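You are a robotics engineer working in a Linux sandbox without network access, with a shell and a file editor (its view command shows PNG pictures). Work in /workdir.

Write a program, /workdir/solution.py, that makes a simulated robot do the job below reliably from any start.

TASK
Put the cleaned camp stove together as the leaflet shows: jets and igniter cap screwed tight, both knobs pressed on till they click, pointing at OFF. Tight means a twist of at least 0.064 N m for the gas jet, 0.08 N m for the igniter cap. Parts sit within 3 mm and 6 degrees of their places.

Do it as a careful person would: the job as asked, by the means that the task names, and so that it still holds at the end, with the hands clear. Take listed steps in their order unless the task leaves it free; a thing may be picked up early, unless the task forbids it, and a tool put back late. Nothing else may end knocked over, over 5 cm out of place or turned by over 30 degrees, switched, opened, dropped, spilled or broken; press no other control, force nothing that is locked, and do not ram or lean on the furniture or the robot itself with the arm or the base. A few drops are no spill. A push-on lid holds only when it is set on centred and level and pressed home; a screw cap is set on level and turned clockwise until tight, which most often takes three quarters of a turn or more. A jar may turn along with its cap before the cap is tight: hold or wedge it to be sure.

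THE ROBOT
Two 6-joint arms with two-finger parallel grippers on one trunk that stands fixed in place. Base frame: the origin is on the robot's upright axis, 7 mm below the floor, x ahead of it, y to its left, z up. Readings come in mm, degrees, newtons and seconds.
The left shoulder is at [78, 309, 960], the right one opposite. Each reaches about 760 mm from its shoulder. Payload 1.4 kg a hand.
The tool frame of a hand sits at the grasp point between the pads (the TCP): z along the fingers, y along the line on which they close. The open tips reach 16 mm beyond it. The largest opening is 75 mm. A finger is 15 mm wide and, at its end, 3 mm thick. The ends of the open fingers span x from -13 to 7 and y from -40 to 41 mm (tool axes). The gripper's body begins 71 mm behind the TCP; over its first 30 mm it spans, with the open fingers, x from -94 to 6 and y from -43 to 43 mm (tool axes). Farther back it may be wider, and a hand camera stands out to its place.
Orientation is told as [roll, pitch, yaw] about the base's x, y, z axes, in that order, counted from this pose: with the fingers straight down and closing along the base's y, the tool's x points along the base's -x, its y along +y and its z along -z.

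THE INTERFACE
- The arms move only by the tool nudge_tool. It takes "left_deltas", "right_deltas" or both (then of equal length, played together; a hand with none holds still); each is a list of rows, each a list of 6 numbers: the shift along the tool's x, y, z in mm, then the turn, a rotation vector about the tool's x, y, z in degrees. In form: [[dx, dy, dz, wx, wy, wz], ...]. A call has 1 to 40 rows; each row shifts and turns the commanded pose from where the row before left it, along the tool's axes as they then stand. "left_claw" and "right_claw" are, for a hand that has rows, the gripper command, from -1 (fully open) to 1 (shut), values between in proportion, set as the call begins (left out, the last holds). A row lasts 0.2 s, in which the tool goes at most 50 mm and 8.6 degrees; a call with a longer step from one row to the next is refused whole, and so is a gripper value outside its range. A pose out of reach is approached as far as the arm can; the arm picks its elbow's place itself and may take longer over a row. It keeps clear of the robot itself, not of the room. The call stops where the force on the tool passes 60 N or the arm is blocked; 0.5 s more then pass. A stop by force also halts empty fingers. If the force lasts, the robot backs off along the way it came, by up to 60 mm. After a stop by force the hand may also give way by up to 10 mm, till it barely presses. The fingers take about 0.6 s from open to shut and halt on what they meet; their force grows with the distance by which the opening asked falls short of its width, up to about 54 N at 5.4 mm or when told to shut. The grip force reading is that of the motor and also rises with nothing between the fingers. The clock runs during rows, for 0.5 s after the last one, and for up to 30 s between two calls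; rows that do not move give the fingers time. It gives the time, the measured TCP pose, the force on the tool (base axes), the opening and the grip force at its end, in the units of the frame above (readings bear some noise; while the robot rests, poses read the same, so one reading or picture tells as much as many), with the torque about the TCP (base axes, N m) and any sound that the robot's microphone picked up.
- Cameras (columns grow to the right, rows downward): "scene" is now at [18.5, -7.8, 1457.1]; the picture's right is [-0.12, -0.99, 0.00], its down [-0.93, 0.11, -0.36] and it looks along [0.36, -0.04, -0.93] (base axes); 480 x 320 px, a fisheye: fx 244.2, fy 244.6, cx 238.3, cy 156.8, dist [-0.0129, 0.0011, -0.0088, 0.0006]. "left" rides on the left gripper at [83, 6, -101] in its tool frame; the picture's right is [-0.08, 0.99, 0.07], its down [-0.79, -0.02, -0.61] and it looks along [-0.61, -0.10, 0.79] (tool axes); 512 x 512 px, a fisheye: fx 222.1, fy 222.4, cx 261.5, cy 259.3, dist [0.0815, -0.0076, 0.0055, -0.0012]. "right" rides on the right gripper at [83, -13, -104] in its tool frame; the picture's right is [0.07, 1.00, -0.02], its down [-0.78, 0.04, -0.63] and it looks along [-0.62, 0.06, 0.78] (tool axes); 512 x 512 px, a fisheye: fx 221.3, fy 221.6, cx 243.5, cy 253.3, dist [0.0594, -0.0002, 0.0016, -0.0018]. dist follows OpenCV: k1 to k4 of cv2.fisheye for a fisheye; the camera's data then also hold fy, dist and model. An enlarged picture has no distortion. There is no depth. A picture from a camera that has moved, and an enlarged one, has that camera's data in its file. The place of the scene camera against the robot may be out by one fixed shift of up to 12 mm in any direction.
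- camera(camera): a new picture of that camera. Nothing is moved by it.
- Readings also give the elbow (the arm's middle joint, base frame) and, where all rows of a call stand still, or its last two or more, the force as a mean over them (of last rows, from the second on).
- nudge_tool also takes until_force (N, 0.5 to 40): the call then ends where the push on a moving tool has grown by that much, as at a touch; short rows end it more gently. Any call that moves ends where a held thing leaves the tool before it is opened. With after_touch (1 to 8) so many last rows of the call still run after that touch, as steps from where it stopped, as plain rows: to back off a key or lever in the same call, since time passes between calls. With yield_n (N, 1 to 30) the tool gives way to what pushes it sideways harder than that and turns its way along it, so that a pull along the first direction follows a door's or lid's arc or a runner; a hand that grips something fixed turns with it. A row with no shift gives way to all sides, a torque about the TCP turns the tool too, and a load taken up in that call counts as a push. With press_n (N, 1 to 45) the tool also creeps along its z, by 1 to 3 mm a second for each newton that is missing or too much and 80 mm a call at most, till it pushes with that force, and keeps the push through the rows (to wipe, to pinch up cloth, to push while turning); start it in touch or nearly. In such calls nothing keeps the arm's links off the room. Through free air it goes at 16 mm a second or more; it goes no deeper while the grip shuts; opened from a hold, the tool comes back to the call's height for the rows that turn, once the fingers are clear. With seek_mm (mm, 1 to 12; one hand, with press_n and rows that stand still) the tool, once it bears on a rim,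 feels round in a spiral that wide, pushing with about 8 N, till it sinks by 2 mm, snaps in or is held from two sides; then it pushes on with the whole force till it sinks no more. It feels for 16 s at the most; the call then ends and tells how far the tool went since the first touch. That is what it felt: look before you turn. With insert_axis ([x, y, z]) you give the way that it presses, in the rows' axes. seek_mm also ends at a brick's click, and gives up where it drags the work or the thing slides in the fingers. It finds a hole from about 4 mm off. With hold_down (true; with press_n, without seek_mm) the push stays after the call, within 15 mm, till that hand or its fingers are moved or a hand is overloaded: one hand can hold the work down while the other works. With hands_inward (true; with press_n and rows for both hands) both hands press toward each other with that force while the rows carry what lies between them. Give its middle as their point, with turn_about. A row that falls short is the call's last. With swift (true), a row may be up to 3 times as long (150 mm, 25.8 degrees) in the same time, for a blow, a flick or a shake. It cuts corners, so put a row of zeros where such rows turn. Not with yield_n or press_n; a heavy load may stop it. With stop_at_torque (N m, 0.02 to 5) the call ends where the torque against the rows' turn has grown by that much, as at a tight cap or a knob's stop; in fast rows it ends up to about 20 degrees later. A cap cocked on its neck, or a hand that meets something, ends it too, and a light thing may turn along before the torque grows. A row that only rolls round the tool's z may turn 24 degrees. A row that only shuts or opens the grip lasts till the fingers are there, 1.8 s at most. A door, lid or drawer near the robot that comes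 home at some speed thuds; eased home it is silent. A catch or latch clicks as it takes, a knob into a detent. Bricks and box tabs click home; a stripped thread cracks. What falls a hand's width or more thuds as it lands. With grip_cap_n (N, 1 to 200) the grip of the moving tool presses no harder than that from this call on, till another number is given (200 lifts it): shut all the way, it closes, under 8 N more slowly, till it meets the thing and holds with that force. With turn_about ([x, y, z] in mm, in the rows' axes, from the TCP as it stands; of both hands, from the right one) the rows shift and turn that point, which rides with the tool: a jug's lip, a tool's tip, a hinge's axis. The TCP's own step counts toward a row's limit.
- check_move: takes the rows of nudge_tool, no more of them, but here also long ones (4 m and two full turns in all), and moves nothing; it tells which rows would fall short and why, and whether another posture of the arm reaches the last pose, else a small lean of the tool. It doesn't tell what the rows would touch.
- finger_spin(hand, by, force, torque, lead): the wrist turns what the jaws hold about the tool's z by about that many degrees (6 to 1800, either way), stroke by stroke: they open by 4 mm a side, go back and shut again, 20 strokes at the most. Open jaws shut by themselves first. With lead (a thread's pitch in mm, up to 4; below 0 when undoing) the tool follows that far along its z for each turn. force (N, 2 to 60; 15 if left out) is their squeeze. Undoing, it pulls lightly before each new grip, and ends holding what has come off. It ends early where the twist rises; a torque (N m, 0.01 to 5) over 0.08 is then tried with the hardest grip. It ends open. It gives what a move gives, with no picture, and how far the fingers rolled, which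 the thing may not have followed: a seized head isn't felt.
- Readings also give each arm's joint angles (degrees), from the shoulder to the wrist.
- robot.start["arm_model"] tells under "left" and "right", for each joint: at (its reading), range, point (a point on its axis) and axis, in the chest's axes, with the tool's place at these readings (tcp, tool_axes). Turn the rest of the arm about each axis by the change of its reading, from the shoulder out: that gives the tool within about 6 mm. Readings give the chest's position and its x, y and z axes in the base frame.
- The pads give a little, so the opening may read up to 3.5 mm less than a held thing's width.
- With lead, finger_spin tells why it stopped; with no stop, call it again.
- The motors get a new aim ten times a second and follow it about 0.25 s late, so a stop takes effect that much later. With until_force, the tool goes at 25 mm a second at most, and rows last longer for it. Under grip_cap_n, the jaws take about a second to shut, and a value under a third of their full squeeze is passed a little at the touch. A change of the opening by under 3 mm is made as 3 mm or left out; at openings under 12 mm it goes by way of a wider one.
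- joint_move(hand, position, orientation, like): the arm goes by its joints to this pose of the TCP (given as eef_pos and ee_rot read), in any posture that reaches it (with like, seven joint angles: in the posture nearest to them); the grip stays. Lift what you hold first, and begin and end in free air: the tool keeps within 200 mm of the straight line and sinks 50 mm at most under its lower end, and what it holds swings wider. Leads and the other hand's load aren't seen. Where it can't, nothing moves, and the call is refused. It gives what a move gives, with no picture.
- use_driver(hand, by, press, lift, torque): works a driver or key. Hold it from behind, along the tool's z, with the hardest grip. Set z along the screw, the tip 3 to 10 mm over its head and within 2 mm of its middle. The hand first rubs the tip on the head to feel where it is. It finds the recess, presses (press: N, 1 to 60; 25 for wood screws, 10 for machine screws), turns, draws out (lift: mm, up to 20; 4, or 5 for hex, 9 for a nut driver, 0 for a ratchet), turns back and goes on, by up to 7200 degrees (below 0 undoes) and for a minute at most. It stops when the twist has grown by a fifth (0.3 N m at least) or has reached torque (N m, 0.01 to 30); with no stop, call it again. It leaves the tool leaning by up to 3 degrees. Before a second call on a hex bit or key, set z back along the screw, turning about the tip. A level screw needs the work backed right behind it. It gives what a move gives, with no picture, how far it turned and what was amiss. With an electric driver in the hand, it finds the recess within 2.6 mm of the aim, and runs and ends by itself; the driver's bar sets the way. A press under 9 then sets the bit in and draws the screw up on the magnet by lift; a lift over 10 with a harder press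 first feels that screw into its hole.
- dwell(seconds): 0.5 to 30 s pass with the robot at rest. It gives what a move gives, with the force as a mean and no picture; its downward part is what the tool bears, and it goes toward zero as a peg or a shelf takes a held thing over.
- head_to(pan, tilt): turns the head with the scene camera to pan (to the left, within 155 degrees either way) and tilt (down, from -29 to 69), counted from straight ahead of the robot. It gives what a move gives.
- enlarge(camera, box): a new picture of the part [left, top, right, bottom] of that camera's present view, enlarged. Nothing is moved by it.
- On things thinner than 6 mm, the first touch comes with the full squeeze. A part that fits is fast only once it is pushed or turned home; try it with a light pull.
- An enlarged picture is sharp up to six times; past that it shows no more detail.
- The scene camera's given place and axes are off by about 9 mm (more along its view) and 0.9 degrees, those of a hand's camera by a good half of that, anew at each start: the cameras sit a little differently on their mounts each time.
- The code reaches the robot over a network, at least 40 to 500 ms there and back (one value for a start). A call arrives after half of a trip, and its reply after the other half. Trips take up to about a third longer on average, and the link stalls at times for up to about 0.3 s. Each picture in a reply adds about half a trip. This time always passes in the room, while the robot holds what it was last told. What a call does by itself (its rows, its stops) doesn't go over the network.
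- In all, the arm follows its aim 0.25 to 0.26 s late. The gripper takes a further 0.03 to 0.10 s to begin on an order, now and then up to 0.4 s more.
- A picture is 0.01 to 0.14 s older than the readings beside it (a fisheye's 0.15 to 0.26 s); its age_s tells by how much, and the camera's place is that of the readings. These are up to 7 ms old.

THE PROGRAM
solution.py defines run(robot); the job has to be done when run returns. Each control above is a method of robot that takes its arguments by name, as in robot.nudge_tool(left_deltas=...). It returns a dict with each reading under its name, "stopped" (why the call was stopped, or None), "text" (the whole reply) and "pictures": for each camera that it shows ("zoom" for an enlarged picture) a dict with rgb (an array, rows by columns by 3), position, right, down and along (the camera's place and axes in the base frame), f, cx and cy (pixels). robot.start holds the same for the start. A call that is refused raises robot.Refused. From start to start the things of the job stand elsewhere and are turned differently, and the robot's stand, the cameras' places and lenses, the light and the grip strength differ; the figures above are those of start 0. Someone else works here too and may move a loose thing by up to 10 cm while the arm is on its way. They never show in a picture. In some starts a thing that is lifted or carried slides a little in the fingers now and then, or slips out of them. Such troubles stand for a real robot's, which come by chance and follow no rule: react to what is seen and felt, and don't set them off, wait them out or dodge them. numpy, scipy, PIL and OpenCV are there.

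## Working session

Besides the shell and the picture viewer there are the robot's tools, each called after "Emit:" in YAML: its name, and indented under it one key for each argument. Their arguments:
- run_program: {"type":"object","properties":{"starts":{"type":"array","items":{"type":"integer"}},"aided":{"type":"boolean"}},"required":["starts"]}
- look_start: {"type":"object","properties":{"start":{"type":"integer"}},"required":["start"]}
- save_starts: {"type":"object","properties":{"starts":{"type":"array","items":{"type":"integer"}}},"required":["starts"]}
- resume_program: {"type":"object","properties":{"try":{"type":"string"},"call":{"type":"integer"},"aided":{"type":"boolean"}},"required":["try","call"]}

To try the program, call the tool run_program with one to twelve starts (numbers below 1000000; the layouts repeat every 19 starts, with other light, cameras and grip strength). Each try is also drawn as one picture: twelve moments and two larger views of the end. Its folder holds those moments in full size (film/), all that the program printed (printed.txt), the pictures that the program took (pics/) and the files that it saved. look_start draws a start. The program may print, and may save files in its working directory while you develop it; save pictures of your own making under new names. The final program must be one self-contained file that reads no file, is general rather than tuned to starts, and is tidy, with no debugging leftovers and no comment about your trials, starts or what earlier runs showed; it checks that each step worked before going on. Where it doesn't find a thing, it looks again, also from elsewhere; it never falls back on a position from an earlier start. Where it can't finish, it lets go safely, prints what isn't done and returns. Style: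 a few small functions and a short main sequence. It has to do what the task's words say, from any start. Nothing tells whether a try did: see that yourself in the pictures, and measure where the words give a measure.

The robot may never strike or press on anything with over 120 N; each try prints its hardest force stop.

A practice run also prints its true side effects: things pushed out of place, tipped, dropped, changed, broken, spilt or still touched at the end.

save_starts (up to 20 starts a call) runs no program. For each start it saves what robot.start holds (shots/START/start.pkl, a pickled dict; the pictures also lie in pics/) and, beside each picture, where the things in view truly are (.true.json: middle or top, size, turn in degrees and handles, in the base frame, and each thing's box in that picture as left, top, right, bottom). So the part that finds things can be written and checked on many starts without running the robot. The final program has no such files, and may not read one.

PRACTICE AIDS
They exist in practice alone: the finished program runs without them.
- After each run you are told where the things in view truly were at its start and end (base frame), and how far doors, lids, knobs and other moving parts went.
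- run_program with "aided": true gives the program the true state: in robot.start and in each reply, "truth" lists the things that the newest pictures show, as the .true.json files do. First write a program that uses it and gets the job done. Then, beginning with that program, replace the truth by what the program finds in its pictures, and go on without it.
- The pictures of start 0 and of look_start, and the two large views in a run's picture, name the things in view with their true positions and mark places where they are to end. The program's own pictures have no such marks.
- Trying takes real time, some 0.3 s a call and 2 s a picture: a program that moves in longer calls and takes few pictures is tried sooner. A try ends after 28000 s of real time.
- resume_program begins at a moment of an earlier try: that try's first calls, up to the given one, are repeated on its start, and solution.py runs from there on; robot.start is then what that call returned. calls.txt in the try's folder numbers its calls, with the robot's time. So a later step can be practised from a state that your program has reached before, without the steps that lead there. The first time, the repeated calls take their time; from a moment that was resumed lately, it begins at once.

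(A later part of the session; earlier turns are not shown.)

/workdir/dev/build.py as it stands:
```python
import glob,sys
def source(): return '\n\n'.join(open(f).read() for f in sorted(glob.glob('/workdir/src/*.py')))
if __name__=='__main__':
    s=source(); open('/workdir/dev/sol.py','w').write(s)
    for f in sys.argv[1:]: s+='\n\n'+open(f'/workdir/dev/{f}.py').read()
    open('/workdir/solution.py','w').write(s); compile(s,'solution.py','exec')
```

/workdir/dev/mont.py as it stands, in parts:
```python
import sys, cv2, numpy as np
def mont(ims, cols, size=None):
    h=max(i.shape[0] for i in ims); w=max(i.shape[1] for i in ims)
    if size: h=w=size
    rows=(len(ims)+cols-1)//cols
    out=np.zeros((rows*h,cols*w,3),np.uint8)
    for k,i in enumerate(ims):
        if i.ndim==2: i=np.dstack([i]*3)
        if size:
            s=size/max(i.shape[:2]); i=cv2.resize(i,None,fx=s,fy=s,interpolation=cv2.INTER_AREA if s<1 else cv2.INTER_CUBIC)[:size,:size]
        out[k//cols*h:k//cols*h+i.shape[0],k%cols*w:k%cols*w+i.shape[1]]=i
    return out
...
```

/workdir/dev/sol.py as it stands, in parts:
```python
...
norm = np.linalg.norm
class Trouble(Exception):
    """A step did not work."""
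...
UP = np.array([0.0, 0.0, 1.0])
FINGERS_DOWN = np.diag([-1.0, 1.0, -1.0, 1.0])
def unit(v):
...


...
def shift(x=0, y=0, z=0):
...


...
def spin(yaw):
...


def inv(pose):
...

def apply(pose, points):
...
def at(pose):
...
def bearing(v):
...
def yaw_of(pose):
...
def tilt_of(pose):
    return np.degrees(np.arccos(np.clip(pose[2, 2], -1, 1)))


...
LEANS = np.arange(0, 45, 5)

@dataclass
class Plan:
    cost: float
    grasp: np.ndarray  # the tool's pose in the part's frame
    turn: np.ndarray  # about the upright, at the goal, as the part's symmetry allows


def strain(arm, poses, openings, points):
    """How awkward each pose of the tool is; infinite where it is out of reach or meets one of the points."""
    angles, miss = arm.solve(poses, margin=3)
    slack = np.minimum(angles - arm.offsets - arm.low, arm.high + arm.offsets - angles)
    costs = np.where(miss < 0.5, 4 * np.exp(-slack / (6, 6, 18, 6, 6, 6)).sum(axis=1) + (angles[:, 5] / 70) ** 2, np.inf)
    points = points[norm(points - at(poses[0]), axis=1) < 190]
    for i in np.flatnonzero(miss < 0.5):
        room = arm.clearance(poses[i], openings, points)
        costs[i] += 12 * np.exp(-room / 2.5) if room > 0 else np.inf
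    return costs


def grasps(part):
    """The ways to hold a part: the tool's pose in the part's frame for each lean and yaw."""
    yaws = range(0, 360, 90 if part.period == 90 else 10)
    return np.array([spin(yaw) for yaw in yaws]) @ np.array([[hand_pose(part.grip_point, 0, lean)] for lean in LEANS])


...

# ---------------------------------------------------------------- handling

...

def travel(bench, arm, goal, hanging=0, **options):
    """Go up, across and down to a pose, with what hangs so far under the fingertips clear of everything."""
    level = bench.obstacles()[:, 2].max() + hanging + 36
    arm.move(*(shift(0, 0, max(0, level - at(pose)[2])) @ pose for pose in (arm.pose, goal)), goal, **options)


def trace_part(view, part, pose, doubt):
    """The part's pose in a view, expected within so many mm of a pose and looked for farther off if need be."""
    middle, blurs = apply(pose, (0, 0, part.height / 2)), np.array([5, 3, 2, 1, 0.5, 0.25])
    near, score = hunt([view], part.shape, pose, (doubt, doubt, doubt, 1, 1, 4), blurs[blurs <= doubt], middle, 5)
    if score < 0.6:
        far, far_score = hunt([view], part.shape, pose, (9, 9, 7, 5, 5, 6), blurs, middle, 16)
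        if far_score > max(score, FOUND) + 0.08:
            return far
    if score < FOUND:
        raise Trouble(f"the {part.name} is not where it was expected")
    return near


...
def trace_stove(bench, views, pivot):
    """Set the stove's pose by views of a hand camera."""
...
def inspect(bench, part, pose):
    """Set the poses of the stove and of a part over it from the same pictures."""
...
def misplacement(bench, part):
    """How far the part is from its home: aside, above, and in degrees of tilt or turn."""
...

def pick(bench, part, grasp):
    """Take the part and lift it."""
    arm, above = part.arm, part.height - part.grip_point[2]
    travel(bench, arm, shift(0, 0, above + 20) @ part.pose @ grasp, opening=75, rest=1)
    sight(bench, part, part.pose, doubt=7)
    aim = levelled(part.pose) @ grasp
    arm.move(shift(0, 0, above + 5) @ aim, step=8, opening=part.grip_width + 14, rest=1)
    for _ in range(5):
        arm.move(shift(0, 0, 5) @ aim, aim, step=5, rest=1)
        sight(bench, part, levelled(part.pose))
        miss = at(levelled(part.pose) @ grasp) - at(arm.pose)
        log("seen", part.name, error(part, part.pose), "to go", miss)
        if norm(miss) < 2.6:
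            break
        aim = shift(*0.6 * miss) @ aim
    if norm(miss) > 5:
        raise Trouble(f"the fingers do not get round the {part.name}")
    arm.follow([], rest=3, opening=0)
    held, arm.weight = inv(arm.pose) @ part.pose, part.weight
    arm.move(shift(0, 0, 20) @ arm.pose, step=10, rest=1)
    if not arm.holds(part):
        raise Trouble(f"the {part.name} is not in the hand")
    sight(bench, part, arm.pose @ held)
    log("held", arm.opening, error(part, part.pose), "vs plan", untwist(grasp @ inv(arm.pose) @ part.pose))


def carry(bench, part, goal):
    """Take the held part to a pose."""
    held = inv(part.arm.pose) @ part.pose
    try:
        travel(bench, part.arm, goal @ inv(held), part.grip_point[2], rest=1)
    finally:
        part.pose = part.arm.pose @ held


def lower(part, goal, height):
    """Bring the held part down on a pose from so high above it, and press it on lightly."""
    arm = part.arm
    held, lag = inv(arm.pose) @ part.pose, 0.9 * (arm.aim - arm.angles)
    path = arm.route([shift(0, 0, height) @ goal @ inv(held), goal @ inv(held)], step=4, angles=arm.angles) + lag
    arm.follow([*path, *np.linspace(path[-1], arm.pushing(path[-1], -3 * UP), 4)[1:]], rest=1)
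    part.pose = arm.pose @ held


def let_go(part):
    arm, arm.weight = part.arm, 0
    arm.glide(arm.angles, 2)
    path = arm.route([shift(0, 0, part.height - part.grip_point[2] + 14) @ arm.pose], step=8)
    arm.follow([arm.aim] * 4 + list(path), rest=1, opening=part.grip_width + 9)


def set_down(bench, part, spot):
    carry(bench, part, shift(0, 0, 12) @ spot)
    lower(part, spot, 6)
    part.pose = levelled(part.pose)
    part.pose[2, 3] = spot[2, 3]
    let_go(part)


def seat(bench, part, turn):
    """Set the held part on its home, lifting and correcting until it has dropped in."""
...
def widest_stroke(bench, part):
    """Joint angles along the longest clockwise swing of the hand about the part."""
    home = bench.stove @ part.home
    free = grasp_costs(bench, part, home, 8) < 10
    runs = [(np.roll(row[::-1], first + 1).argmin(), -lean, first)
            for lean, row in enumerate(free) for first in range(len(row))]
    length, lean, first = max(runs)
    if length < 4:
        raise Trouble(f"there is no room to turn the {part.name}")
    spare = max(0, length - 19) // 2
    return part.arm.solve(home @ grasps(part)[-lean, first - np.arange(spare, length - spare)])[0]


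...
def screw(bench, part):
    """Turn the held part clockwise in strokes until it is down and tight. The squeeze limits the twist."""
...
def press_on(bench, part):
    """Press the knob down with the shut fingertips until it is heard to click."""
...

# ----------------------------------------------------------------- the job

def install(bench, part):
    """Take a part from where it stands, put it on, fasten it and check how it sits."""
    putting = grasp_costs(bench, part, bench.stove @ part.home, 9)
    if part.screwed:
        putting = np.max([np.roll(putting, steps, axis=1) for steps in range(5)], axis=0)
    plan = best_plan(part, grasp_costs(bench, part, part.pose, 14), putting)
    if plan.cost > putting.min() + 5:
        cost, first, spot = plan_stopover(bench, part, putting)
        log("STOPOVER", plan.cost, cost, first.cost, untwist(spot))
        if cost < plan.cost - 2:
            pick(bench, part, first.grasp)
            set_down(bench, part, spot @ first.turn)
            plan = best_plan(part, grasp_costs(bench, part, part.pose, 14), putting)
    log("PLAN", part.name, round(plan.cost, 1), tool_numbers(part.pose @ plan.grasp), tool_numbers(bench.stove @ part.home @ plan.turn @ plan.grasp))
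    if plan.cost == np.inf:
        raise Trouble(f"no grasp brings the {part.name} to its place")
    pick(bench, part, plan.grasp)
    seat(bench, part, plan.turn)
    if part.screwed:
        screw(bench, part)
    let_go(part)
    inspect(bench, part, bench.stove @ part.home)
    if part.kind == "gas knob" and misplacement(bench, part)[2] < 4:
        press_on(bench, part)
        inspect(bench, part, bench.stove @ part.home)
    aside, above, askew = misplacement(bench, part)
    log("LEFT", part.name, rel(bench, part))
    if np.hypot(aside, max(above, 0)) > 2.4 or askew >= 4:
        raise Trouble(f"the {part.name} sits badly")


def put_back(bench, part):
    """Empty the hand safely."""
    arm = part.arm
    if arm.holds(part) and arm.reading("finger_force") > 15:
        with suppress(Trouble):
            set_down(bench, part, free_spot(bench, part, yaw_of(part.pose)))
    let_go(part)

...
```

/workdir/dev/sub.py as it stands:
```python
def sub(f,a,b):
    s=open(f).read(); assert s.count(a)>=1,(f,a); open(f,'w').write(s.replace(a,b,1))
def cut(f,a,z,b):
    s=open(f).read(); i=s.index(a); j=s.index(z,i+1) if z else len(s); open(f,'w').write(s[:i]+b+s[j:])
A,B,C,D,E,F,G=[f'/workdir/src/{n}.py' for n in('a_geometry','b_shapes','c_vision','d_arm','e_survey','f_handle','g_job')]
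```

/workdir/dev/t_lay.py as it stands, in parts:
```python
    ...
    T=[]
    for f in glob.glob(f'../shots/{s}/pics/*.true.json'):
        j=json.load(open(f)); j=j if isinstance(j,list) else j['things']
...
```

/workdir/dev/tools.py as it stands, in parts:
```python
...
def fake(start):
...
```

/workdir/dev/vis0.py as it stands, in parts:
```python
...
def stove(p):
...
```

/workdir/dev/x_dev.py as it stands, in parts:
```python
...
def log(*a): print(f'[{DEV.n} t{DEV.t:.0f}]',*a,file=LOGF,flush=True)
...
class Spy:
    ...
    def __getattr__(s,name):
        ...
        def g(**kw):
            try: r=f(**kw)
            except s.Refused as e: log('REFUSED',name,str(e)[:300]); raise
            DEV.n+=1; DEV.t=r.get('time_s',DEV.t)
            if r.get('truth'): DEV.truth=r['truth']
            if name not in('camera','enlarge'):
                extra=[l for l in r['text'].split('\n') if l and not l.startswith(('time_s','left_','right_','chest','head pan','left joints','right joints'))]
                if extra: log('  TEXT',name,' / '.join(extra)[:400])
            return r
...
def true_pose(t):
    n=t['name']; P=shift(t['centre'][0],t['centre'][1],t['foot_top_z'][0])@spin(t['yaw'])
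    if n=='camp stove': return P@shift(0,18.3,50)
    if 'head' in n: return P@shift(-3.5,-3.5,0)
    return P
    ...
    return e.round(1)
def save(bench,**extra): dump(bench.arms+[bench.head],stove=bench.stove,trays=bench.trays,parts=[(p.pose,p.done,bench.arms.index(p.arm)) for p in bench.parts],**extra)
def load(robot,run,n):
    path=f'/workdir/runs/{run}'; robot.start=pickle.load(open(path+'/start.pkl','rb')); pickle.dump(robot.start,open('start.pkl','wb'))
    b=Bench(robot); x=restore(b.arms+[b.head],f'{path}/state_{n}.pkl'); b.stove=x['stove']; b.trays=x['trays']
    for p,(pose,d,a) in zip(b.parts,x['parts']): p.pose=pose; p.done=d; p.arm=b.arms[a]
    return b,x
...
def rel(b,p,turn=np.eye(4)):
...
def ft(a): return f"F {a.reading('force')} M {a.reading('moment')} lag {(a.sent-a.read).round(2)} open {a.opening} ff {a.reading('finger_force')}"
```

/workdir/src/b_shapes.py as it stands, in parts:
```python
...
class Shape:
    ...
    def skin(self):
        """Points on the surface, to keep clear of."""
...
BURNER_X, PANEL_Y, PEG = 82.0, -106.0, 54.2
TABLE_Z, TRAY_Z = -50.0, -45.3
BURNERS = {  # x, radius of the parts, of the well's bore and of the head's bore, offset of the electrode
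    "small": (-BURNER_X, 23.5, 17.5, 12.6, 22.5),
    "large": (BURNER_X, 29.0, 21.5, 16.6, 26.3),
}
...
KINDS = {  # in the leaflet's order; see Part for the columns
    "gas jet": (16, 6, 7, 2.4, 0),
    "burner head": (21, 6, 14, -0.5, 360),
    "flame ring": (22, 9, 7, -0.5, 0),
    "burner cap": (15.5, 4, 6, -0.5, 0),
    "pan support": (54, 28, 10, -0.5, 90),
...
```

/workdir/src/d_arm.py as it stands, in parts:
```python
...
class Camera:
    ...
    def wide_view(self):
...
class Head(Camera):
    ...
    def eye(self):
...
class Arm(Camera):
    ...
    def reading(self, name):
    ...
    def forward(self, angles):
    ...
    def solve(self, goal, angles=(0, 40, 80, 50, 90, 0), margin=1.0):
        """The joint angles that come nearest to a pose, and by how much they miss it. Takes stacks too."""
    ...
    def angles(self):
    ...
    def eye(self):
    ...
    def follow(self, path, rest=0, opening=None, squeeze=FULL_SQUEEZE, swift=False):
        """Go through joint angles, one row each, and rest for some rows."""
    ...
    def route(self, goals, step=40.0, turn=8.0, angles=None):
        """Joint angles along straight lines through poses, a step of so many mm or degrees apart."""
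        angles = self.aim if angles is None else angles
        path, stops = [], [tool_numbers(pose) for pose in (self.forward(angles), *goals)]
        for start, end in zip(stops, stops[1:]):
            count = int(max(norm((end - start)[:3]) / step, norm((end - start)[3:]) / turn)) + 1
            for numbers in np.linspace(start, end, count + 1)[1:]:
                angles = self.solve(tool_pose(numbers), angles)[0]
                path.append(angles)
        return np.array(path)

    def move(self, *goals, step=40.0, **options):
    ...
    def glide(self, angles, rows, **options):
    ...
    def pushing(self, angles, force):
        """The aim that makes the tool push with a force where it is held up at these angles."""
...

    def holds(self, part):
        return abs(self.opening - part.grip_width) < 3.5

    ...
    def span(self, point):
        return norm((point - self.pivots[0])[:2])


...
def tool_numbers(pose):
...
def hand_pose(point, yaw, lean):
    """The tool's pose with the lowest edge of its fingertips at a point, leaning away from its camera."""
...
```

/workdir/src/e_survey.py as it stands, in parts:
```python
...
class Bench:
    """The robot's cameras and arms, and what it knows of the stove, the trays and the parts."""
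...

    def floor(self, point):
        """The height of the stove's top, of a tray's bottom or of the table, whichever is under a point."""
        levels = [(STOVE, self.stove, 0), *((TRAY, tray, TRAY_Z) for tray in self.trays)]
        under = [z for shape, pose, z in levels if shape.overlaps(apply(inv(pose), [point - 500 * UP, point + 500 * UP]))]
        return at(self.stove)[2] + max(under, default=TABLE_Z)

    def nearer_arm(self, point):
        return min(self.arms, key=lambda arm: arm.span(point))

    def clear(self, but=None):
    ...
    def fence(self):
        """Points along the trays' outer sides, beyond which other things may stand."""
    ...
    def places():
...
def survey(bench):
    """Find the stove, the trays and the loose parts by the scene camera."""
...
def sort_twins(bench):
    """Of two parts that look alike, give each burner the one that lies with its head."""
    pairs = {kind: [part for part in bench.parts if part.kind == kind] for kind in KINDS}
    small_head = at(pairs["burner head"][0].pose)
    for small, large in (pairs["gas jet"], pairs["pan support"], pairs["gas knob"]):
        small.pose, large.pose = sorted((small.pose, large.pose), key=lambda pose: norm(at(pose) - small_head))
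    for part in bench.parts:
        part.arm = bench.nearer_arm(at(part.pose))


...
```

View /tmp/m.png

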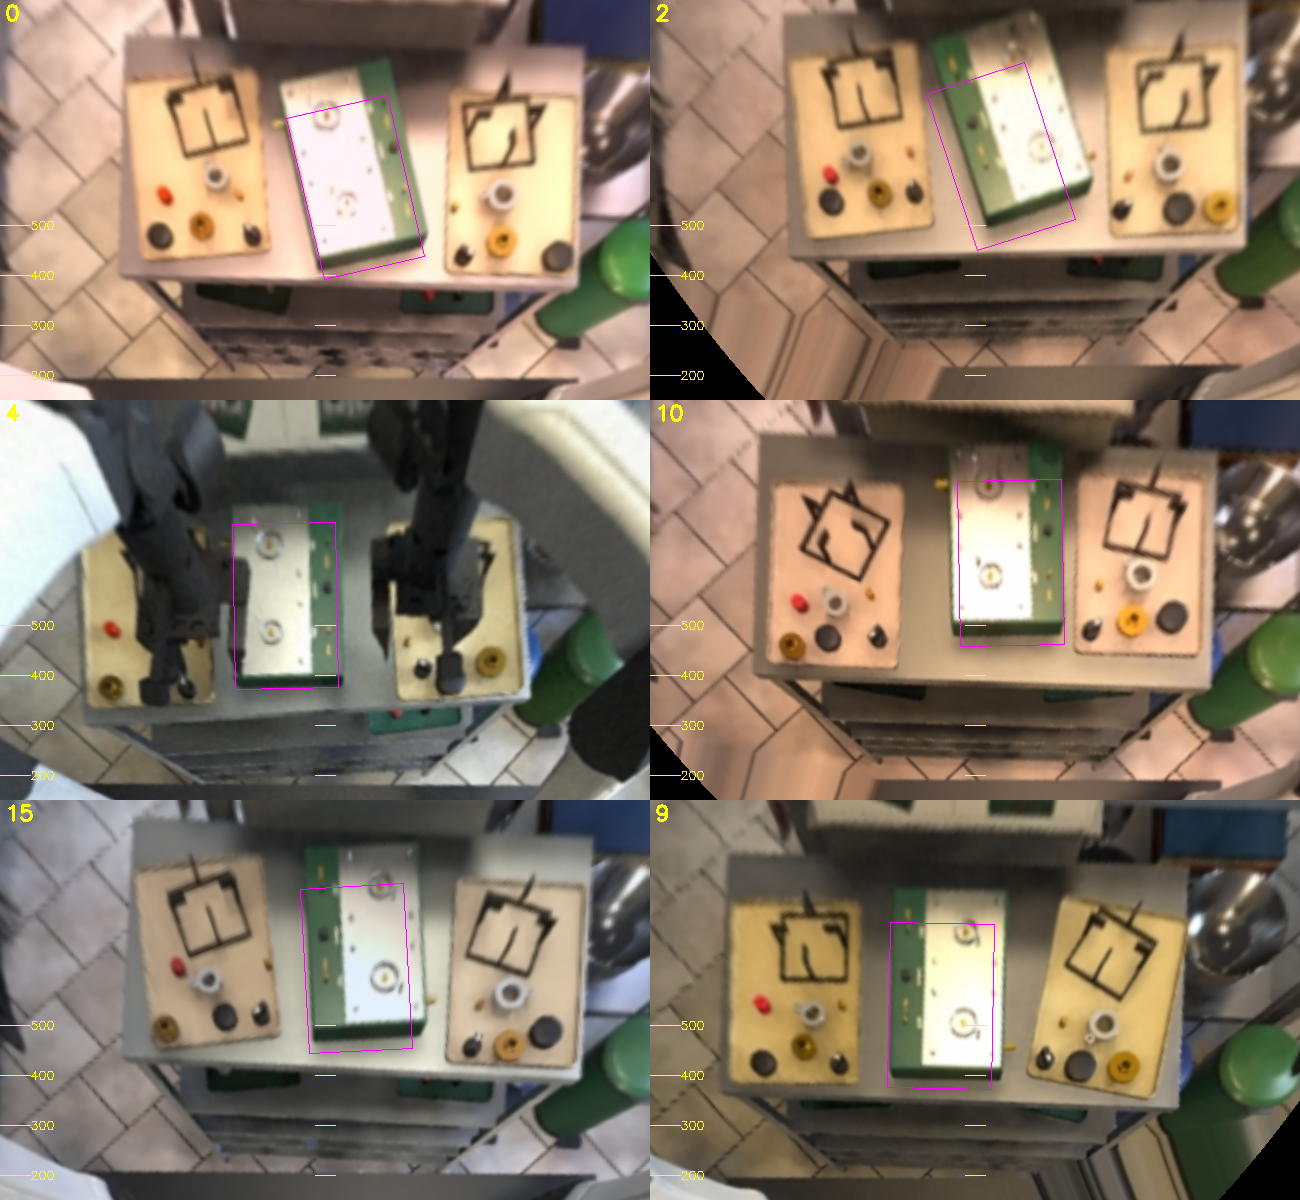

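```bash
cd /workdir && cat > /tmp/e.py <<'EOF'
from sub import *
cut(F,'@dataclass','def strain','''@dataclass
class Transfer:
    cost: float
    arm: Arm
    grasp: np.ndarray  # the tool's pose in the part's frame
    turn: np.ndarray  # about the upright, at the goal, as the part's symmetry allows
    spot: np.ndarray = None  # the goal, if it is not the part's home


''')
sub(F,'''    costs = np.where(miss < 0.5, 4 * np.exp(-slack / (6, 6, 18, 6, 6, 6)).sum(axis=1) + (angles[:, 5] / 70) ** 2, np.inf)
''','''    costs = 4 * np.exp(-slack / (6, 6, 18, 6, 6, 6)).sum(axis=1) + (angles[:, 5] / 70) ** 2
    costs += np.where(miss < 0.5, tilt_of(poses @ FINGERS_DOWN) / 25, np.inf)
''')
sub(A,'pose[2, 2], -1','pose[..., 2, 2], -1')
cut(F,'def grasps(part)','def grasps(part)' if False else '# ---------------------------------------------------------------- handling','''def easiest_reach(arms, point, openings, obstacles, yaws=range(0, 360, 10), leans=LEANS):
    """The arm and the pose with which the fingertips get to a point most easily."""
    poses = np.array([hand_pose(point, yaw, lean) for lean in leans for yaw in yaws])
    costs = np.array([strain(arm, poses, openings, obstacles) for arm in arms])
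    if costs.min() == np.inf:
        raise Trouble("a place is out of reach")
    arm, pose = np.unravel_index(costs.argmin(), costs.shape)
    return arms[arm], poses[pose]


@lru_cache(None)
def grasps(part):
    """The ways to hold a part: the tool's pose in the part's frame for each lean and yaw."""
    yaws = range(0, 360, 90 if part.period == 90 else 10)
    return np.array([[spin(yaw) @ hand_pose(part.grip_point, 0, lean) for yaw in yaws] for lean in LEANS])


def grasp_costs(bench, part, pose, play):
    """The strain of holding the part at a pose, by arm, lean and yaw, with the fingers opening by so much play."""
    points = np.r_[bench.obstacles(but=part), bench.fence()]
    if part.kind == "burner head":
        points = np.r_[points, apply(pose, part.shape.skin)]
    if part.kind != "pan support":
        points = points[norm((points - at(pose))[:, :2], axis=1) > part.radius + 1]
    poses, openings = (pose @ grasps(part)).reshape(-1, 4, 4), (part.grip_width, part.grip_width + play)
    return np.reshape([strain(arm, poses, openings, points) for arm in bench.arms], (2, len(LEANS), -1))


def best_transfer(bench, part, taking, putting, spot=None):
    """The arm and the grasp that are easiest at both ends."""
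    costs = taking[..., None] + putting[..., None, :]
    if part.period == 360:
        costs[..., np.eye(costs.shape[-1]) == 0] = np.inf
    arm, lean, take, put = np.unravel_index(costs.argmin(), costs.shape)
    turn = spin(360 * (put - take) / costs.shape[-1])
    return Transfer(costs.min(), bench.arms[arm], grasps(part)[lean, take], turn, spot)


def free_spot(bench, part, yaw, arms):
    """A roomy place on a tray or the stove, handy for the arms, where the part can stand at this yaw."""
    on_tray = list(product(range(-150, 151, 10), range(-100, 101, 10), [TRAY_Z - TABLE_Z]))
    on_stove = list(product(range(-135, 136, 10), [PANEL_Y], [0]))
    spots = np.concatenate([apply(bench.stove, on_stove)] + [apply(tray, on_tray) for tray in bench.trays])
    obstacles = bench.obstacles(but=part)
    obstacles = obstacles[obstacles[:, 2] > bench.floor(obstacles) + 1, :2]
    outline = apply(spin(yaw), part.shape.skin[::1 + len(part.shape.skin) // 150])
    if part.kind != "pan support":
        outline = np.r_[outline, outline[::4] / 3]
    room = KDTree(obstacles).query((spots[:, None] + outline)[..., :2], distance_upper_bound=20)[0].min(axis=1)
    stretch = np.max([np.abs(arm.span(spots) - 400) for arm in arms], axis=0)
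    return shift(*spots[(60 * np.exp(-room / 5) + stretch / 20).argmin()]) @ spin(yaw)


def plan_transfer(bench, part, detour):
    """The part's next transfer: home, or to a stopover for a new grasp or the other hand, if that is worth a detour."""
    taking = grasp_costs(bench, part, part.pose, 14)
    putting = grasp_costs(bench, part, bench.stove @ part.home, 9)
    if part.screwed:
        putting = np.max([np.roll(putting, steps, axis=2) for steps in range(5)], axis=0)
    choices = [best_transfer(bench, part, taking, putting)]
    if choices[0].cost > putting.min() + 2 + detour:
        for yaw, arms in product(range(0, part.period or 1, 30), ([bench.nearer_arm(at(part.pose))], bench.arms)):
            spot = free_spot(bench, part, yaw, arms)
            there = grasp_costs(bench, part, spot, 14)
            first = best_transfer(bench, part, taking, there, spot)
            first.cost = np.hypot(first.cost, best_transfer(bench, part, there, putting).cost) + detour
            choices.append(first)
    best = min(choices, key=lambda choice: choice.cost)
    log("PLAN", part.name, best.arm.name, round(choices[0].cost, 1), round(best.cost, 1), tool_numbers(part.pose @ best.grasp).round(), "HOME" if best.spot is None else "STOPOVER", tool_numbers((bench.stove @ part.home if best.spot is None else best.spot) @ best.turn @ best.grasp).round())
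    if best.cost == np.inf:
        raise Trouble(f"no grasp brings the {part.name} to its place")
    return best


''')
cut(E,'    def floor(self','    def nearer_arm','''    def floor(self, points):
        """The height of the stove's top, of a tray's bottom or of the table, whichever is under each point."""
        over = [(np.abs(apply(inv(pose), points)[..., :2]) < half).all(axis=-1) for pose, half in
                [(self.stove @ shift(0, -31), (167, 106)), *((tray, (177, 127)) for tray in self.trays)]]
        return at(self.stove)[2] + np.select(over, (0, TRAY_Z, TRAY_Z), TABLE_Z)

''')
sub(E,'''    for part in bench.parts:
        part.arm = bench.nearer_arm(at(part.pose))
''','')
sub(D,'return norm((point - self.pivots[0])[:2])','return norm((point - self.pivots[0])[..., :2], axis=-1)')
sub(D,'''    def holds(self, part):''','''    def weigh(self):
        """Raise the tool, and learn from its sagging what it bears."""
        for _ in range(2):
            self.move(shift(0, 0, 20) @ self.forward(self.aim), step=10, rest=2)
            aimed = at(self.forward(self.aim))[2]
            self.weight += (aimed - at(self.pose)[2]) / (at(self.forward(self.pushing(self.aim, UP)))[2] - aimed)
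            log("weight", self.weight, at(self.forward(self.aim)) - at(self.pose))

    def shove(self, way, down):
        """Move the tool along a way against friction, bearing down with so many newtons."""
        start, force = self.pose, 8
        for _ in range(25):
            gone = (at(self.pose) - at(start)) @ unit(way)
            if gone > norm(way) - 4 or force > 40:
                break
            ahead = shift(*min(gone + 15, norm(way)) * unit(way)) @ start
            self.glide(self.pushing(self.solve(ahead, self.angles)[0], force * unit(way) - down * UP), 5, rest=1)
            log("shove", round(force, 1), at(self.pose) - at(start), ft(self))
            force += 0.3 * (at(ahead) - at(self.pose)) @ unit(way)
        self.glide(self.angles, 4)

    def release(self, opening, rise):
        """Relax, open the fingers and draw them up."""
        self.weight = 0
        self.glide(self.angles, 2)
        self.follow([*[self.aim] * 4, *self.route([shift(0, 0, rise) @ self.pose], step=8)], rest=1, opening=opening)

    def holds(self, part):''')
sub(D,'''                path.append(angles)
        return np.array(path)''','''                path.append(angles)
        return np.array(path)''')
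cut(F,'def travel(','def trace_part','''def travel(bench, arm, goal, hanging=0, **options):
    """Go up, across and down to a pose, with what hangs so far under the fingertips clear of everything."""
    level = bench.obstacles()[:, 2].max() + 1.5 * hanging + 36
    up, over = (shift(0, 0, max(0, level - at(pose)[2])) @ pose for pose in (arm.pose, goal))
    arm.move(up, up, over, over, goal, rest=1, **options)
    if norm(at(goal) - at(arm.pose)) > 25:
        raise Trouble(f"the {arm.name} hand is held up on its way")


''')
sub(F,'''def pick(bench, part, grasp):
    """Take the part and lift it."""
    arm, above = part.arm, part.height - part.grip_point[2]
    travel(bench, arm, shift(0, 0, above + 20) @ part.pose @ grasp, opening=75, rest=1)''','''def pick(bench, part, arm, grasp):
    """Take the part and lift it."""
    part.arm, above = arm, part.height - part.grip_point[2]
    bench.clear(but=arm)
    travel(bench, arm, shift(0, 0, above + 20) @ part.pose @ grasp, opening=75)''')
sub(F,'''        raise Trouble(f"the {part.name} is not in the hand")
''','''        raise Trouble(f"the {part.name} is not in the hand")
    if part.weight:
        arm.weigh()
''')
sub(F,'part.grip_point[2], rest=1)\n    finally','part.grip_point[2], step=30)\n    finally')
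sub(F,'0.9 * (arm.aim - arm.angles)','0.9 * np.clip(arm.aim - arm.angles, -3, 3)')
cut(F,'def let_go','def set_down','''def let_go(part):
    part.arm.release(part.grip_width + 9, part.height - part.grip_point[2] + 14)


''')
sub(F,'free = grasp_costs(bench, part, home, 8) < 10','free = grasp_costs(bench, part, home, 8)[bench.arms.index(part.arm)] < 10')
sub(F,'''    arm = part.arm
    poses = np.array([part.pose @ hand_pose(part.height * UP, yaw, lean) for lean in LEANS for yaw in range(0, 360, 10)])
    top = poses[strain(arm, poses, (0,), bench.obstacles(but=part)).argmin()]
''','''    arm, top = easiest_reach([part.arm], apply(part.pose, part.height * UP), (0,), bench.obstacles(but=part))
''')
open(G,'w').write('''# ----------------------------------------------------------------- the job

REACH = 620  # the farthest from a shoulder's upright axis that a hand can work


def pull_stove(bench, way):
    """Draw the stove along by the well of its nearer burner."""
    x, _, bore, _, _ = min(BURNERS.values(), key=lambda burner: apply(bench.stove, (burner[0], 0, 0))[0])
    well, opening = apply(bench.stove, (x, 0, 0)), 2 * bore + 22
    arm, pose = easiest_reach(bench.arms, well, (opening - 8, opening), bench.obstacles())
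    grasp = inv(bench.stove) @ pose
    log("PULL", arm.name, tool_numbers(pose), way)
    travel(bench, arm, shift(0, 0, 35) @ pose, opening=opening)
    trace_stove(bench, [arm.wide_view()], well)
    arm.move(shift(0, 0, 28) @ bench.stove @ grasp, bench.stove @ grasp, step=5)
    arm.glide(arm.pushing(arm.aim, -6 * UP), 3)
    arm.follow([], rest=3, opening=0)
    arm.shove(way, down=6)
    arm.release(opening, 35)


def push_stove(bench, way):
    """Push the stove along with the fingertips against its near end."""
    middle = apply(bench.stove, (0, -25, -24))
    to_end = 165 / abs(unit(way) @ bench.stove[:3, 0])
    yaws = bearing(way) + np.arange(-10, 11, 5)
    arm, pose = easiest_reach(bench.arms, middle - (to_end + 25) * unit(way), (30,), bench.obstacles(), yaws, (40, 45))
    log("PUSH", arm.name, tool_numbers(pose), way)
    travel(bench, arm, pose, opening=30)
    arm.move(shift(*20 * unit(way)) @ pose, step=5)
    arm.shove(way, down=0)
    arm.move(shift(*-25 * unit(way)) @ arm.pose, step=10)


def bring_within_reach(bench):
    """Draw the stove towards the robot, just so far that a hand can work at each of its places."""
    for _ in range(3):
        homes = np.array([at(bench.stove @ part.home) for part in bench.parts if part.screwed])
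        pull = next(pull for pull in range(0, 400, 4)
                    if np.min([arm.span(homes - (pull, 0, 0)) for arm in bench.arms], axis=0).max() < REACH)
        if pull <= 8:
            return
        pull_stove(bench, np.array([-pull - 4.0, 0, 0]))
        survey(bench)
    raise Trouble("the stove does not come within reach")


def return_stove(bench, place):
    """Push the stove back to where it stood."""
    for _ in range(3):
        survey(bench)
        way = (place - at(bench.stove)) * (1, 1, 0)
        if norm(way) < 30:
            return
        push_stove(bench, way)
    raise Trouble("the stove is not back in its place")


def install(bench, part):
    """Take a part from where it stands, put it on, fasten it and check how it sits."""
    for detour in (2, 20, np.inf):
        transfer = plan_transfer(bench, part, detour)
        pick(bench, part, transfer.arm, transfer.grasp)
        if transfer.spot is None:
            break
        set_down(bench, part, transfer.spot @ transfer.turn)
    seat(bench, part, transfer.turn)
    if part.screwed:
        screw(bench, part)
    let_go(part)
    inspect(bench, part, bench.stove @ part.home)
    if part.kind == "gas knob" and misplacement(bench, part)[2] < 4:
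        press_on(bench, part)
        inspect(bench, part, bench.stove @ part.home)
    aside, above, askew = misplacement(bench, part)
    log("LEFT", part.name, rel(bench, part))
    if np.hypot(aside, max(above, 0)) > 2.6 or askew >= 4:
        raise Trouble(f"the {part.name} sits badly")


def put_back(bench, part):
    """Empty the hand safely."""
    if part.arm is None:
        return
    if part.arm.holds(part) and part.arm.reading("finger_force") > 15:
        with suppress(Trouble):
            set_down(bench, part, free_spot(bench, part, yaw_of(part.pose), [part.arm]))
    let_go(part)


def assemble(bench):
    for part in sorted(bench.parts, key=lambda part: (list(KINDS).index(part.kind), -at(bench.stove @ part.home)[0])):
        if part.done: continue
        for tries_left in reversed(range(4)):
            save(bench)
            try:
                install(bench, part)
                part.done = True
                break
            except Trouble as trouble:
                log("TROUBLE", trouble)
                put_back(bench, part)
                if not tries_left:
                    raise
                survey(bench)
''')
X='/workdir/dev/x_dev.py'
sub(X,'bench.arms.index(p.arm))','p.arm and bench.arms.index(p.arm))')
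sub(X,'p.arm=b.arms[a]','p.arm=None if a is None else b.arms[a]')
sub(X,"'right joints'))]","'right joints','stops so far'))]")
EOF
PYTHONPATH=dev python3 /tmp/e.py && cat > dev/t_plan.py <<'EOF'
from tools import *
import tools
def lg(*a): print('  ',*a)
tools.log=lg
def world(s):
    T=[]
    for f in glob.glob(f'../shots/{s}/pics/*.true.json'):
        j=json.load(open(f)); j=j if isinstance(j,list) else j['things']
        for t in j:
            if not any(t['name']==u['name'] and t['centre']==u['centre'] for u in T): T.append(t)
    b=Bench(fake(s)); b.stove=true_pose([t for t in T if t['name']=='camp stove'][0]); z=at(b.stove)[2]
    guess={2:[(650,220,4),(650,-395,0)],15:[(610,235,7),(585,-380,-3)],10:[(574,255,-2),(600,-340,-2)]}
    tr=sorted([t for t in T if 'tray' in t['name']],key=lambda t:-t['centre'][1])
    tr=[(t['centre'][0],t['centre'][1],t['yaw']+90) for t in tr] if len(tr)==2 else guess.get(s,[(at(b.stove)[0],at(b.stove)[1]+310*k,0) for k in(1,-1)])
    b.trays=[shift(x,y,z-50)@spin(w) for x,y,w in tr]
    for p in b.parts:
        k=int('large' in p.name); c=[true_pose(t) for t in T if t['name'].endswith(p.kind) and (t['centre'][1]<at(b.stove)[1])==k]
        p.pose=c[0] if c else b.trays[k]@shift(-60,-80*(1-2*k),4.7)
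    return b
if __name__=='__main__':
  for s in map(int,sys.argv[1:]):
    b=world(s)
    homes = np.array([at(b.stove @ part.home) for part in b.parts if part.screwed])
    pull = next(pull for pull in range(0, 400, 4) if np.min([arm.span(homes - (pull, 0, 0)) for arm in b.arms], axis=0).max() < REACH)
    print('layout',s,'pull',pull); b.stove=shift(-pull)@b.stove
    for p in sorted(b.parts, key=lambda part: (list(KINDS).index(part.kind), -at(b.stove @ part.home)[0])):
        t=time.time()
        try:
            for d in (2,20,np.inf):
                tr=plan_transfer(b,p,d)
                if tr.spot is None: break
                p.pose=tr.spot@tr.turn
        except Trouble as e: print('   !!!',e)
        p.done=True
        if time.time()-t>5: print('   slow',time.time()-t)
EOF
cd dev && python3 t_plan.py 0 2 4 10 15 | sed 's/  */ /g; s/\. / /g'
```

```text
layout 0 pull 40
 PLAN large gas jet right 5.4 5.4 [ 496 -286 784 0 -40 -12.] HOME [603 -19 834 0 -40 53.]
 PLAN small gas jet left 6.4 6.4 [533 155 785 0 -15 -27.] HOME [446 -48 834 -0 -15 -27.]
 PLAN large burner head right 4.5 4.5 [ 523 -352 785 0 -40 50.] HOME [601 -16 830 0 -40 23.]
 PLAN small burner head left 4.9 4.9 [557 197 785 -0 -30 -4.] HOME [443 -52 830 -0 -30 23.]
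 slow 7.665826320648193
 PLAN large flame ring right 4.2 4.2 [ 437 -345 788 -0 -40 -17.] HOME [602 -17 847 0 -40 33.]
 PLAN small flame ring left 2.7 2.7 [470 225 788 0 -20 -11.] HOME [447 -46 848 0 -20 -77.]
 PLAN large burner cap left inf inf [ 418 -458 782 0 0 165.] HOME [608 -13 858 0 0 13.]
 !!! no grasp brings the large burner cap to its place
 PLAN small burner cap left 5.4 5.4 [455 301 783 0 -30 68.] HOME [445 -45 859 0 -30 -57.]
 PLAN large pan support right 3.4 3.4 [ 603 -352 807 0 -30 6.] HOME [555 -25 852 0 -30 13.]
 PLAN small pan support left 3.7 3.7 [635 201 807 0 -35 14.] HOME [436 4 852 0 -35 -77.]
 PLAN igniter cap left inf 7.5 [526 294 785 -0 -35 7.] STOPOVER [ 415 -162 830 0 -35 -30.]
 PLAN igniter cap right 3.9 3.9 [ 418 -164 830 0 -15 -20.] HOME [ 549 -135 830 -0 -15 13.]
 PLAN large gas knob right inf 10.1 [ 419 -276 782 0 0 -33.] STOPOVER [ 449 -396 782 0 0 60.]
 PLAN large gas knob right 6.4 6.4 [ 448 -389 782 0 -40 -80.] HOME [ 627 -122 828 0 -40 53.]
 slow 6.264037847518921
 PLAN small gas knob right 9.6 9.6 [455 126 783 0 -25 48.] HOME [ 473 -157 828 0 -25 103.]
 slow 6.23514986038208
layout 2 pull 96
 PLAN small gas jet left inf 10.0 [591 142 771 0 -25 -17.] STOPOVER [387 -20 816 0 -25 -50.]
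 PLAN small gas jet right 7.5 7.5 [385 -29 816 -0 -40 50.] HOME [623 -62 820 0 -40 38.]
 PLAN large gas jet right 10.2 10.2 [ 535 -275 771 -0 -40 -20.] HOME [ 468 -113 820 0 -40 48.]
 PLAN small burner head left inf 10.5 [584 237 771 -0 -15 -45.] STOPOVER [388 -25 816 -0 -15 40.]
 PLAN small burner head right 6.5 6.5 [382 -22 816 0 -40 -10.] HOME [623 -62 816 -0 -40 38.]
 slow 7.964159727096558
 PLAN large burner head right 5.3 5.3 [ 553 -353 770 0 0 -119.] HOME [ 473 -107 815 0 0 108.]
 slow 7.429323196411133
 PLAN small flame ring left inf 6.8 [513 200 774 0 -5 -2.] STOPOVER [389 -23 819 -0 -5 -40.]
 PLAN small flame ring right 4.6 4.6 [386 -30 819 -0 -40 60.] HOME [622 -60 833 0 -40 28.]
 PLAN large flame ring right 1.9 1.9 [ 479 -447 774 0 -5 39.] HOME [ 472 -108 833 0 -5 28.]
 PLAN small burner cap left inf 14.5 [498 292 769 0 -40 30.] STOPOVER [385 -18 814 0 -40 -50.]
 PLAN small burner cap right 6.3 6.3 [386 -30 814 -0 -40 60.] HOME [622 -60 844 0 -40 28.]
 PLAN large burner cap right 1.4 1.4 [ 480 -372 769 -0 -5 -55.] HOME [ 472 -108 844 -0 -5 28.]
 PLAN small pan support left inf 6.9 [662 221 793 0 -35 8.] STOPOVER [342 4 838 -0 -35 -30.]
 PLAN small pan support right 3.1 3.1 [362 -70 838 0 -30 60.] HOME [577 -74 838 0 -30 18.]
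 PLAN large pan support right 3.4 3.4 [ 642 -367 793 -0 -30 5.] HOME [ 421 -125 838 0 -30 18.]
 PLAN igniter cap left 4.2 4.2 [549 295 771 0 -20 3.] HOME [515 20 816 0 -20 -32.]
 PLAN small gas knob left 4.2 4.2 [512 132 769 -0 -35 21.] HOME [592 49 814 0 -35 -52.]
 PLAN large gas knob right 6.2 6.2 [ 478 -263 769 0 -15 -55.] HOME [438 -5 814 0 -15 -52.]
 slow 11.566205263137817
layout 4 pull 0
 PLAN large gas jet left 7.4 7.4 [ 459 -148 779 -0 -30 -52.] HOME [614 112 829 0 -30 1.]
 PLAN small gas jet left 6.4 6.4 [461 259 779 -0 -10 -86.] HOME [454 109 828 0 -10 1.]
 PLAN large burner head right inf 7.4 [ 498 -228 779 0 -15 24.] STOPOVER [ 474 -179 779 0 -15 -50.]
 PLAN large burner head left 4.6 4.6 [ 471 -175 778 -0 -40 -50.] HOME [613 110 824 0 -40 11.]
 slow 8.266866683959961
 PLAN small burner head left 1.8 1.8 [462 331 778 0 0 54.] HOME [456 109 823 0 0 41.]
 PLAN large flame ring right inf 5.9 [ 420 -315 782 0 -5 3.] STOPOVER [404 1 827 0 -5 50.]
 PLAN large flame ring left 3.7 3.7 [401 7 827 -0 -35 -60.] HOME [613 113 842 -0 -35 -9.]
 PLAN small flame ring left 1.1 1.1 [369 429 781 0 0 3.] HOME [456 109 841 0 0 11.]
 PLAN large burner cap right 13.1 6.8 [ 385 -238 777 0 -5 22.] STOPOVER [405 1 822 0 -5 90.]
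 PLAN large burner cap left 4.2 4.2 [401 7 822 0 -35 -60.] HOME [614 114 853 0 -35 -19.]
 PLAN small burner cap left 0.9 0.9 [402 323 776 0 0 11.] HOME [456 109 852 0 0 1.]
 PLAN large pan support right inf 5.4 [ 557 -235 801 0 -15 -9.] STOPOVER [389 -42 846 0 -15 60.]
 PLAN large pan support left 2.9 2.9 [368 29 846 0 -25 -30.] HOME [566 111 846 0 -25 1.]
 PLAN small pan support left 1.8 1.8 [559 321 801 -0 -15 6.] HOME [404 108 846 -0 -15 1.]
 PLAN igniter cap left 3.8 3.8 [481 429 779 0 -25 3.] HOME [535 5 824 0 -25 -9.]
 PLAN large gas knob right 6.2 6.2 [ 402 -186 777 -0 -40 14.] HOME [616 1 822 -0 -40 41.]
 PLAN small gas knob left 6.3 6.3 [369 282 776 0 0 -11.] HOME [458 3 821 0 0 81.]
 slow 7.8211283683776855
layout 10 pull 84
 PLAN large gas jet right 5.1 5.1 [ 536 -258 782 0 -40 -2.] HOME [616 -44 832 -0 -40 41.]
 PLAN small gas jet left 6.0 6.0 [532 189 783 0 -20 -8.] HOME [454 -41 833 -0 -20 -19.]
 PLAN large burner head right 3.9 3.9 [ 561 -333 783 0 -40 18.] HOME [615 -42 828 0 -40 21.]
 PLAN small burner head left 4.0 4.0 [506 250 783 0 -25 12.] HOME [454 -44 828 -0 -25 21.]
 PLAN large flame ring right 4.1 4.1 [ 478 -314 786 0 -40 1.] HOME [615 -42 845 -0 -40 21.]
 PLAN small flame ring left 3.2 3.2 [429 335 786 0 -20 0.] HOME [454 -42 846 0 -20 1.]
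 PLAN large burner cap right 3.9 3.9 [ 489 -392 781 -0 -40 -12.] HOME [615 -42 856 0 -40 21.]
 PLAN small burner cap left 2.3 2.3 [448 270 781 0 -20 -5.] HOME [455 -40 857 0 -20 -29.]
 PLAN large pan support right 3.6 3.6 [ 631 -325 805 -0 -35 -12.] HOME [566 -40 850 0 -35 1.]
 PLAN small pan support left 3.1 3.1 [602 262 805 0 -25 -27.] HOME [404 -43 850 0 -25 1.]
 PLAN igniter cap left inf 7.2 [510 321 783 -0 -30 -2.] STOPOVER [ 402 -146 828 0 -30 -40.]
 PLAN igniter cap right 4.0 4.0 [ 404 -148 828 0 -15 -30.] HOME [ 541 -149 828 0 -15 81.]
 PLAN large gas knob right inf 7.2 [ 470 -237 780 0 0 -83.] STOPOVER [ 471 -315 780 0 0 10.]
 PLAN large gas knob right 4.7 4.7 [ 465 -314 781 0 -35 -10.] HOME [ 620 -150 826 0 -35 51.]
 slow 6.385469675064087
 PLAN small gas knob right 6.3 6.3 [448 170 781 -0 -40 49.] HOME [ 452 -148 826 0 -40 1.]
 slow 6.562605619430542
layout 15 pull 56
 PLAN small gas jet left inf 9.8 [558 149 771 -0 -15 -13.] STOPOVER [416 6 816 0 -15 -50.]
 PLAN small gas jet right 7.4 7.4 [412 -0 816 -0 -40 40.] HOME [635 -95 820 -0 -40 43.]
 PLAN large gas jet right 3.9 3.9 [ 511 -287 771 0 -10 -65.] HOME [ 475 -100 820 0 -10 53.]
 PLAN small burner head left inf 9.1 [548 228 770 0 0 80.] STOPOVER [ 417 4 815 0 0 -120.]
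 PLAN small burner head right 5.3 5.3 [414 -1 816 0 -35 60.] HOME [635 -93 816 -0 -35 33.]
 slow 8.476176977157593
 PLAN large burner head right 2.2 2.2 [ 525 -341 771 0 -10 61.] HOME [475 -99 816 0 -10 13.]
 PLAN small flame ring left inf 10.3 [458 305 774 -0 -40 56.] STOPOVER [412 9 819 -0 -40 -40.]
 PLAN small flame ring right 4.3 4.3 [412 -0 819 -0 -40 40.] HOME [633 -93 833 0 -40 23.]
 PLAN large flame ring right 1.7 1.7 [ 430 -343 774 0 -5 -2.] HOME [475 -99 833 -0 -5 23.]
 PLAN small burner cap right 5.7 5.7 [483 193 769 0 -40 51.] HOME [633 -93 844 0 -40 23.]
 PLAN large burner cap right 1.1 1.1 [ 459 -415 769 -0 -5 -12.] HOME [475 -99 844 0 -5 23.]
 PLAN small pan support left inf 6.7 [637 214 793 0 -30 19.] STOPOVER [371 32 838 0 -30 -30.]
 PLAN small pan support right 3.2 3.2 [390 -43 838 0 -30 60.] HOME [586 -93 838 0 -30 3.]
 PLAN large pan support right 2.8 2.8 [ 599 -326 793 0 -25 -18.] HOME [ 423 -101 838 -0 -25 3.]
 PLAN igniter cap left 3.7 3.7 [575 289 771 -0 -35 0.] HOME [547 14 816 0 -35 -27.]
 PLAN small gas knob left inf 10.1 [491 128 769 -0 -15 69.] STOPOVER [470 301 769 0 -15 -70.]
 PLAN small gas knob left 6.4 6.4 [467 293 768 0 -40 50.] HOME [628 20 814 0 -40 -37.]
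 slow 7.930586099624634
 PLAN large gas knob right 14.3 10.5 [ 432 -275 768 0 0 97.] STOPOVER [ 457 -353 768 0 0 0.]
 PLAN large gas knob right 2.5 2.5 [ 454 -354 769 -0 -15 20.] HOME [469 5 814 -0 -15 53.]
 slow 8.524684429168701
```

```bash
cd /workdir && ls runs | tr '\n' ' '; python3 - <<'EOF'
import json,glob
for f in glob.glob('shots/0/pics/*.true.json'):
    j=json.load(open(f)); j=j if isinstance(j,list) else j['things']
    for t in j:
        if 'tray' in t['name'] or 'large burner cap' in t['name']: print(f[-20:],t)
EOF
d=$(ls -d runs/*_start0 runs/*_start19 | tail -4); for x in $d; do echo $x $(ls $x/pics | grep -c png) $(ls $x/pics | grep png | head -14 | tr '\n' ' '); done
```

```text
002_start1 003_start0 004_start19 005_start19 006_start11 007_start5 008_start30 009_start2 009_start4 009_start7 010_start11 010_start2 011_start11 012_start11 013_start11 014_start2 015_start11 015_start2 015_start7 016_start11 016_start3 016_start7 017_start11 018_start11 019_start11 020_start11 021_start11 022_start11 023_start11 023_start7 024_start26 024_start3 /000_scene.true.json {'name': 'large burner cap', 'centre': [418.0, -458.0, 770.0], 'size': [58.0, 58.0, 16.0], 'yaw': 165.0, 'tilt': 0, 'foot_top_z': [762.0, 777.0], 'box': [340, 100, 357, 115]}
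/000_scene.true.json {'name': 'beige parts tray', 'centre': [560.0, -370.0, 764.0], 'size': [250.0, 350.0, 14.0], 'yaw': -92.0, 'tilt': 0, 'foot_top_z': [757.0, 771.0], 'box': [275, 41, 358, 122]}
/000_scene.true.json {'name': 'beige parts tray', 'centre': [594.0, 232.0, 764.0], 'size': [250.0, 350.0, 14.0], 'yaw': -85.0, 'tilt': 0, 'foot_top_z': [757.0, 771.0], 'box': [118, 46, 193, 133]}
/000_right.true.json {'name': 'large burner cap', 'centre': [418.0, -458.0, 770.0], 'size': [58.0, 58.0, 16.0], 'yaw': 165.0, 'tilt': 0, 'foot_top_z': [762.0, 777.0], 'box': [233, 233, 264, 260]}
/000_right.true.json {'name': 'beige parts tray', 'centre': [560.0, -370.0, 764.0], 'size': [250.0, 350.0, 14.0], 'yaw': -92.0, 'tilt': 0, 'foot_top_z': [757.0, 771.0], 'box': [221, 228, 356, 337]}
/000_right.true.json {'name': 'beige parts tray', 'centre': [594.0, 232.0, 764.0], 'size': [250.0, 350.0, 14.0], 'yaw': -85.0, 'tilt': 0, 'foot_top_z': [757.0, 771.0], 'box': [402, 260, 488, 333]}
s/000_left.true.json {'name': 'large burner cap', 'centre': [418.0, -458.0, 770.0], 'size': [58.0, 58.0, 16.0], 'yaw': 165.0, 'tilt': 0, 'foot_top_z': [762.0, 777.0], 'box': [-12, 257, 2, 273]}
s/000_left.true.json {'name': 'beige parts tray', 'centre': [560.0, -370.0, 764.0], 'size': [250.0, 350.0, 14.0], 'yaw': -92.0, 'tilt': 0, 'foot_top_z': [757.0, 771.0], 'box': [-14, 251, 79, 336]}
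s/000_left.true.json {'name': 'beige parts tray', 'centre': [594.0, 232.0, 764.0], 'size': [250.0, 350.0, 14.0], 'yaw': -85.0, 'tilt': 0, 'foot_top_z': [757.0, 771.0], 'box': [114, 248, 251, 353]}
runs/003_start0 12 000_left.png 000_right.png 000_scene.png 002_scene.png 003_zoom.png 004_zoom.png 005_zoom.png 006_zoom.png 007_zoom.png 008_zoom.png 009_zoom.png 010_zoom.png
runs/004_start19 3 000_left.png 000_right.png 000_scene.png
runs/005_start19 6 000_left.png 000_right.png 000_scene.png 066_left.png 069_left.png 070_zoom.png
```

```bash
cd /workdir && python3 dev/mont.py /tmp/m.png 4 320 runs/003_start0/pics/*zoom.png
```

```text
(no output)
```

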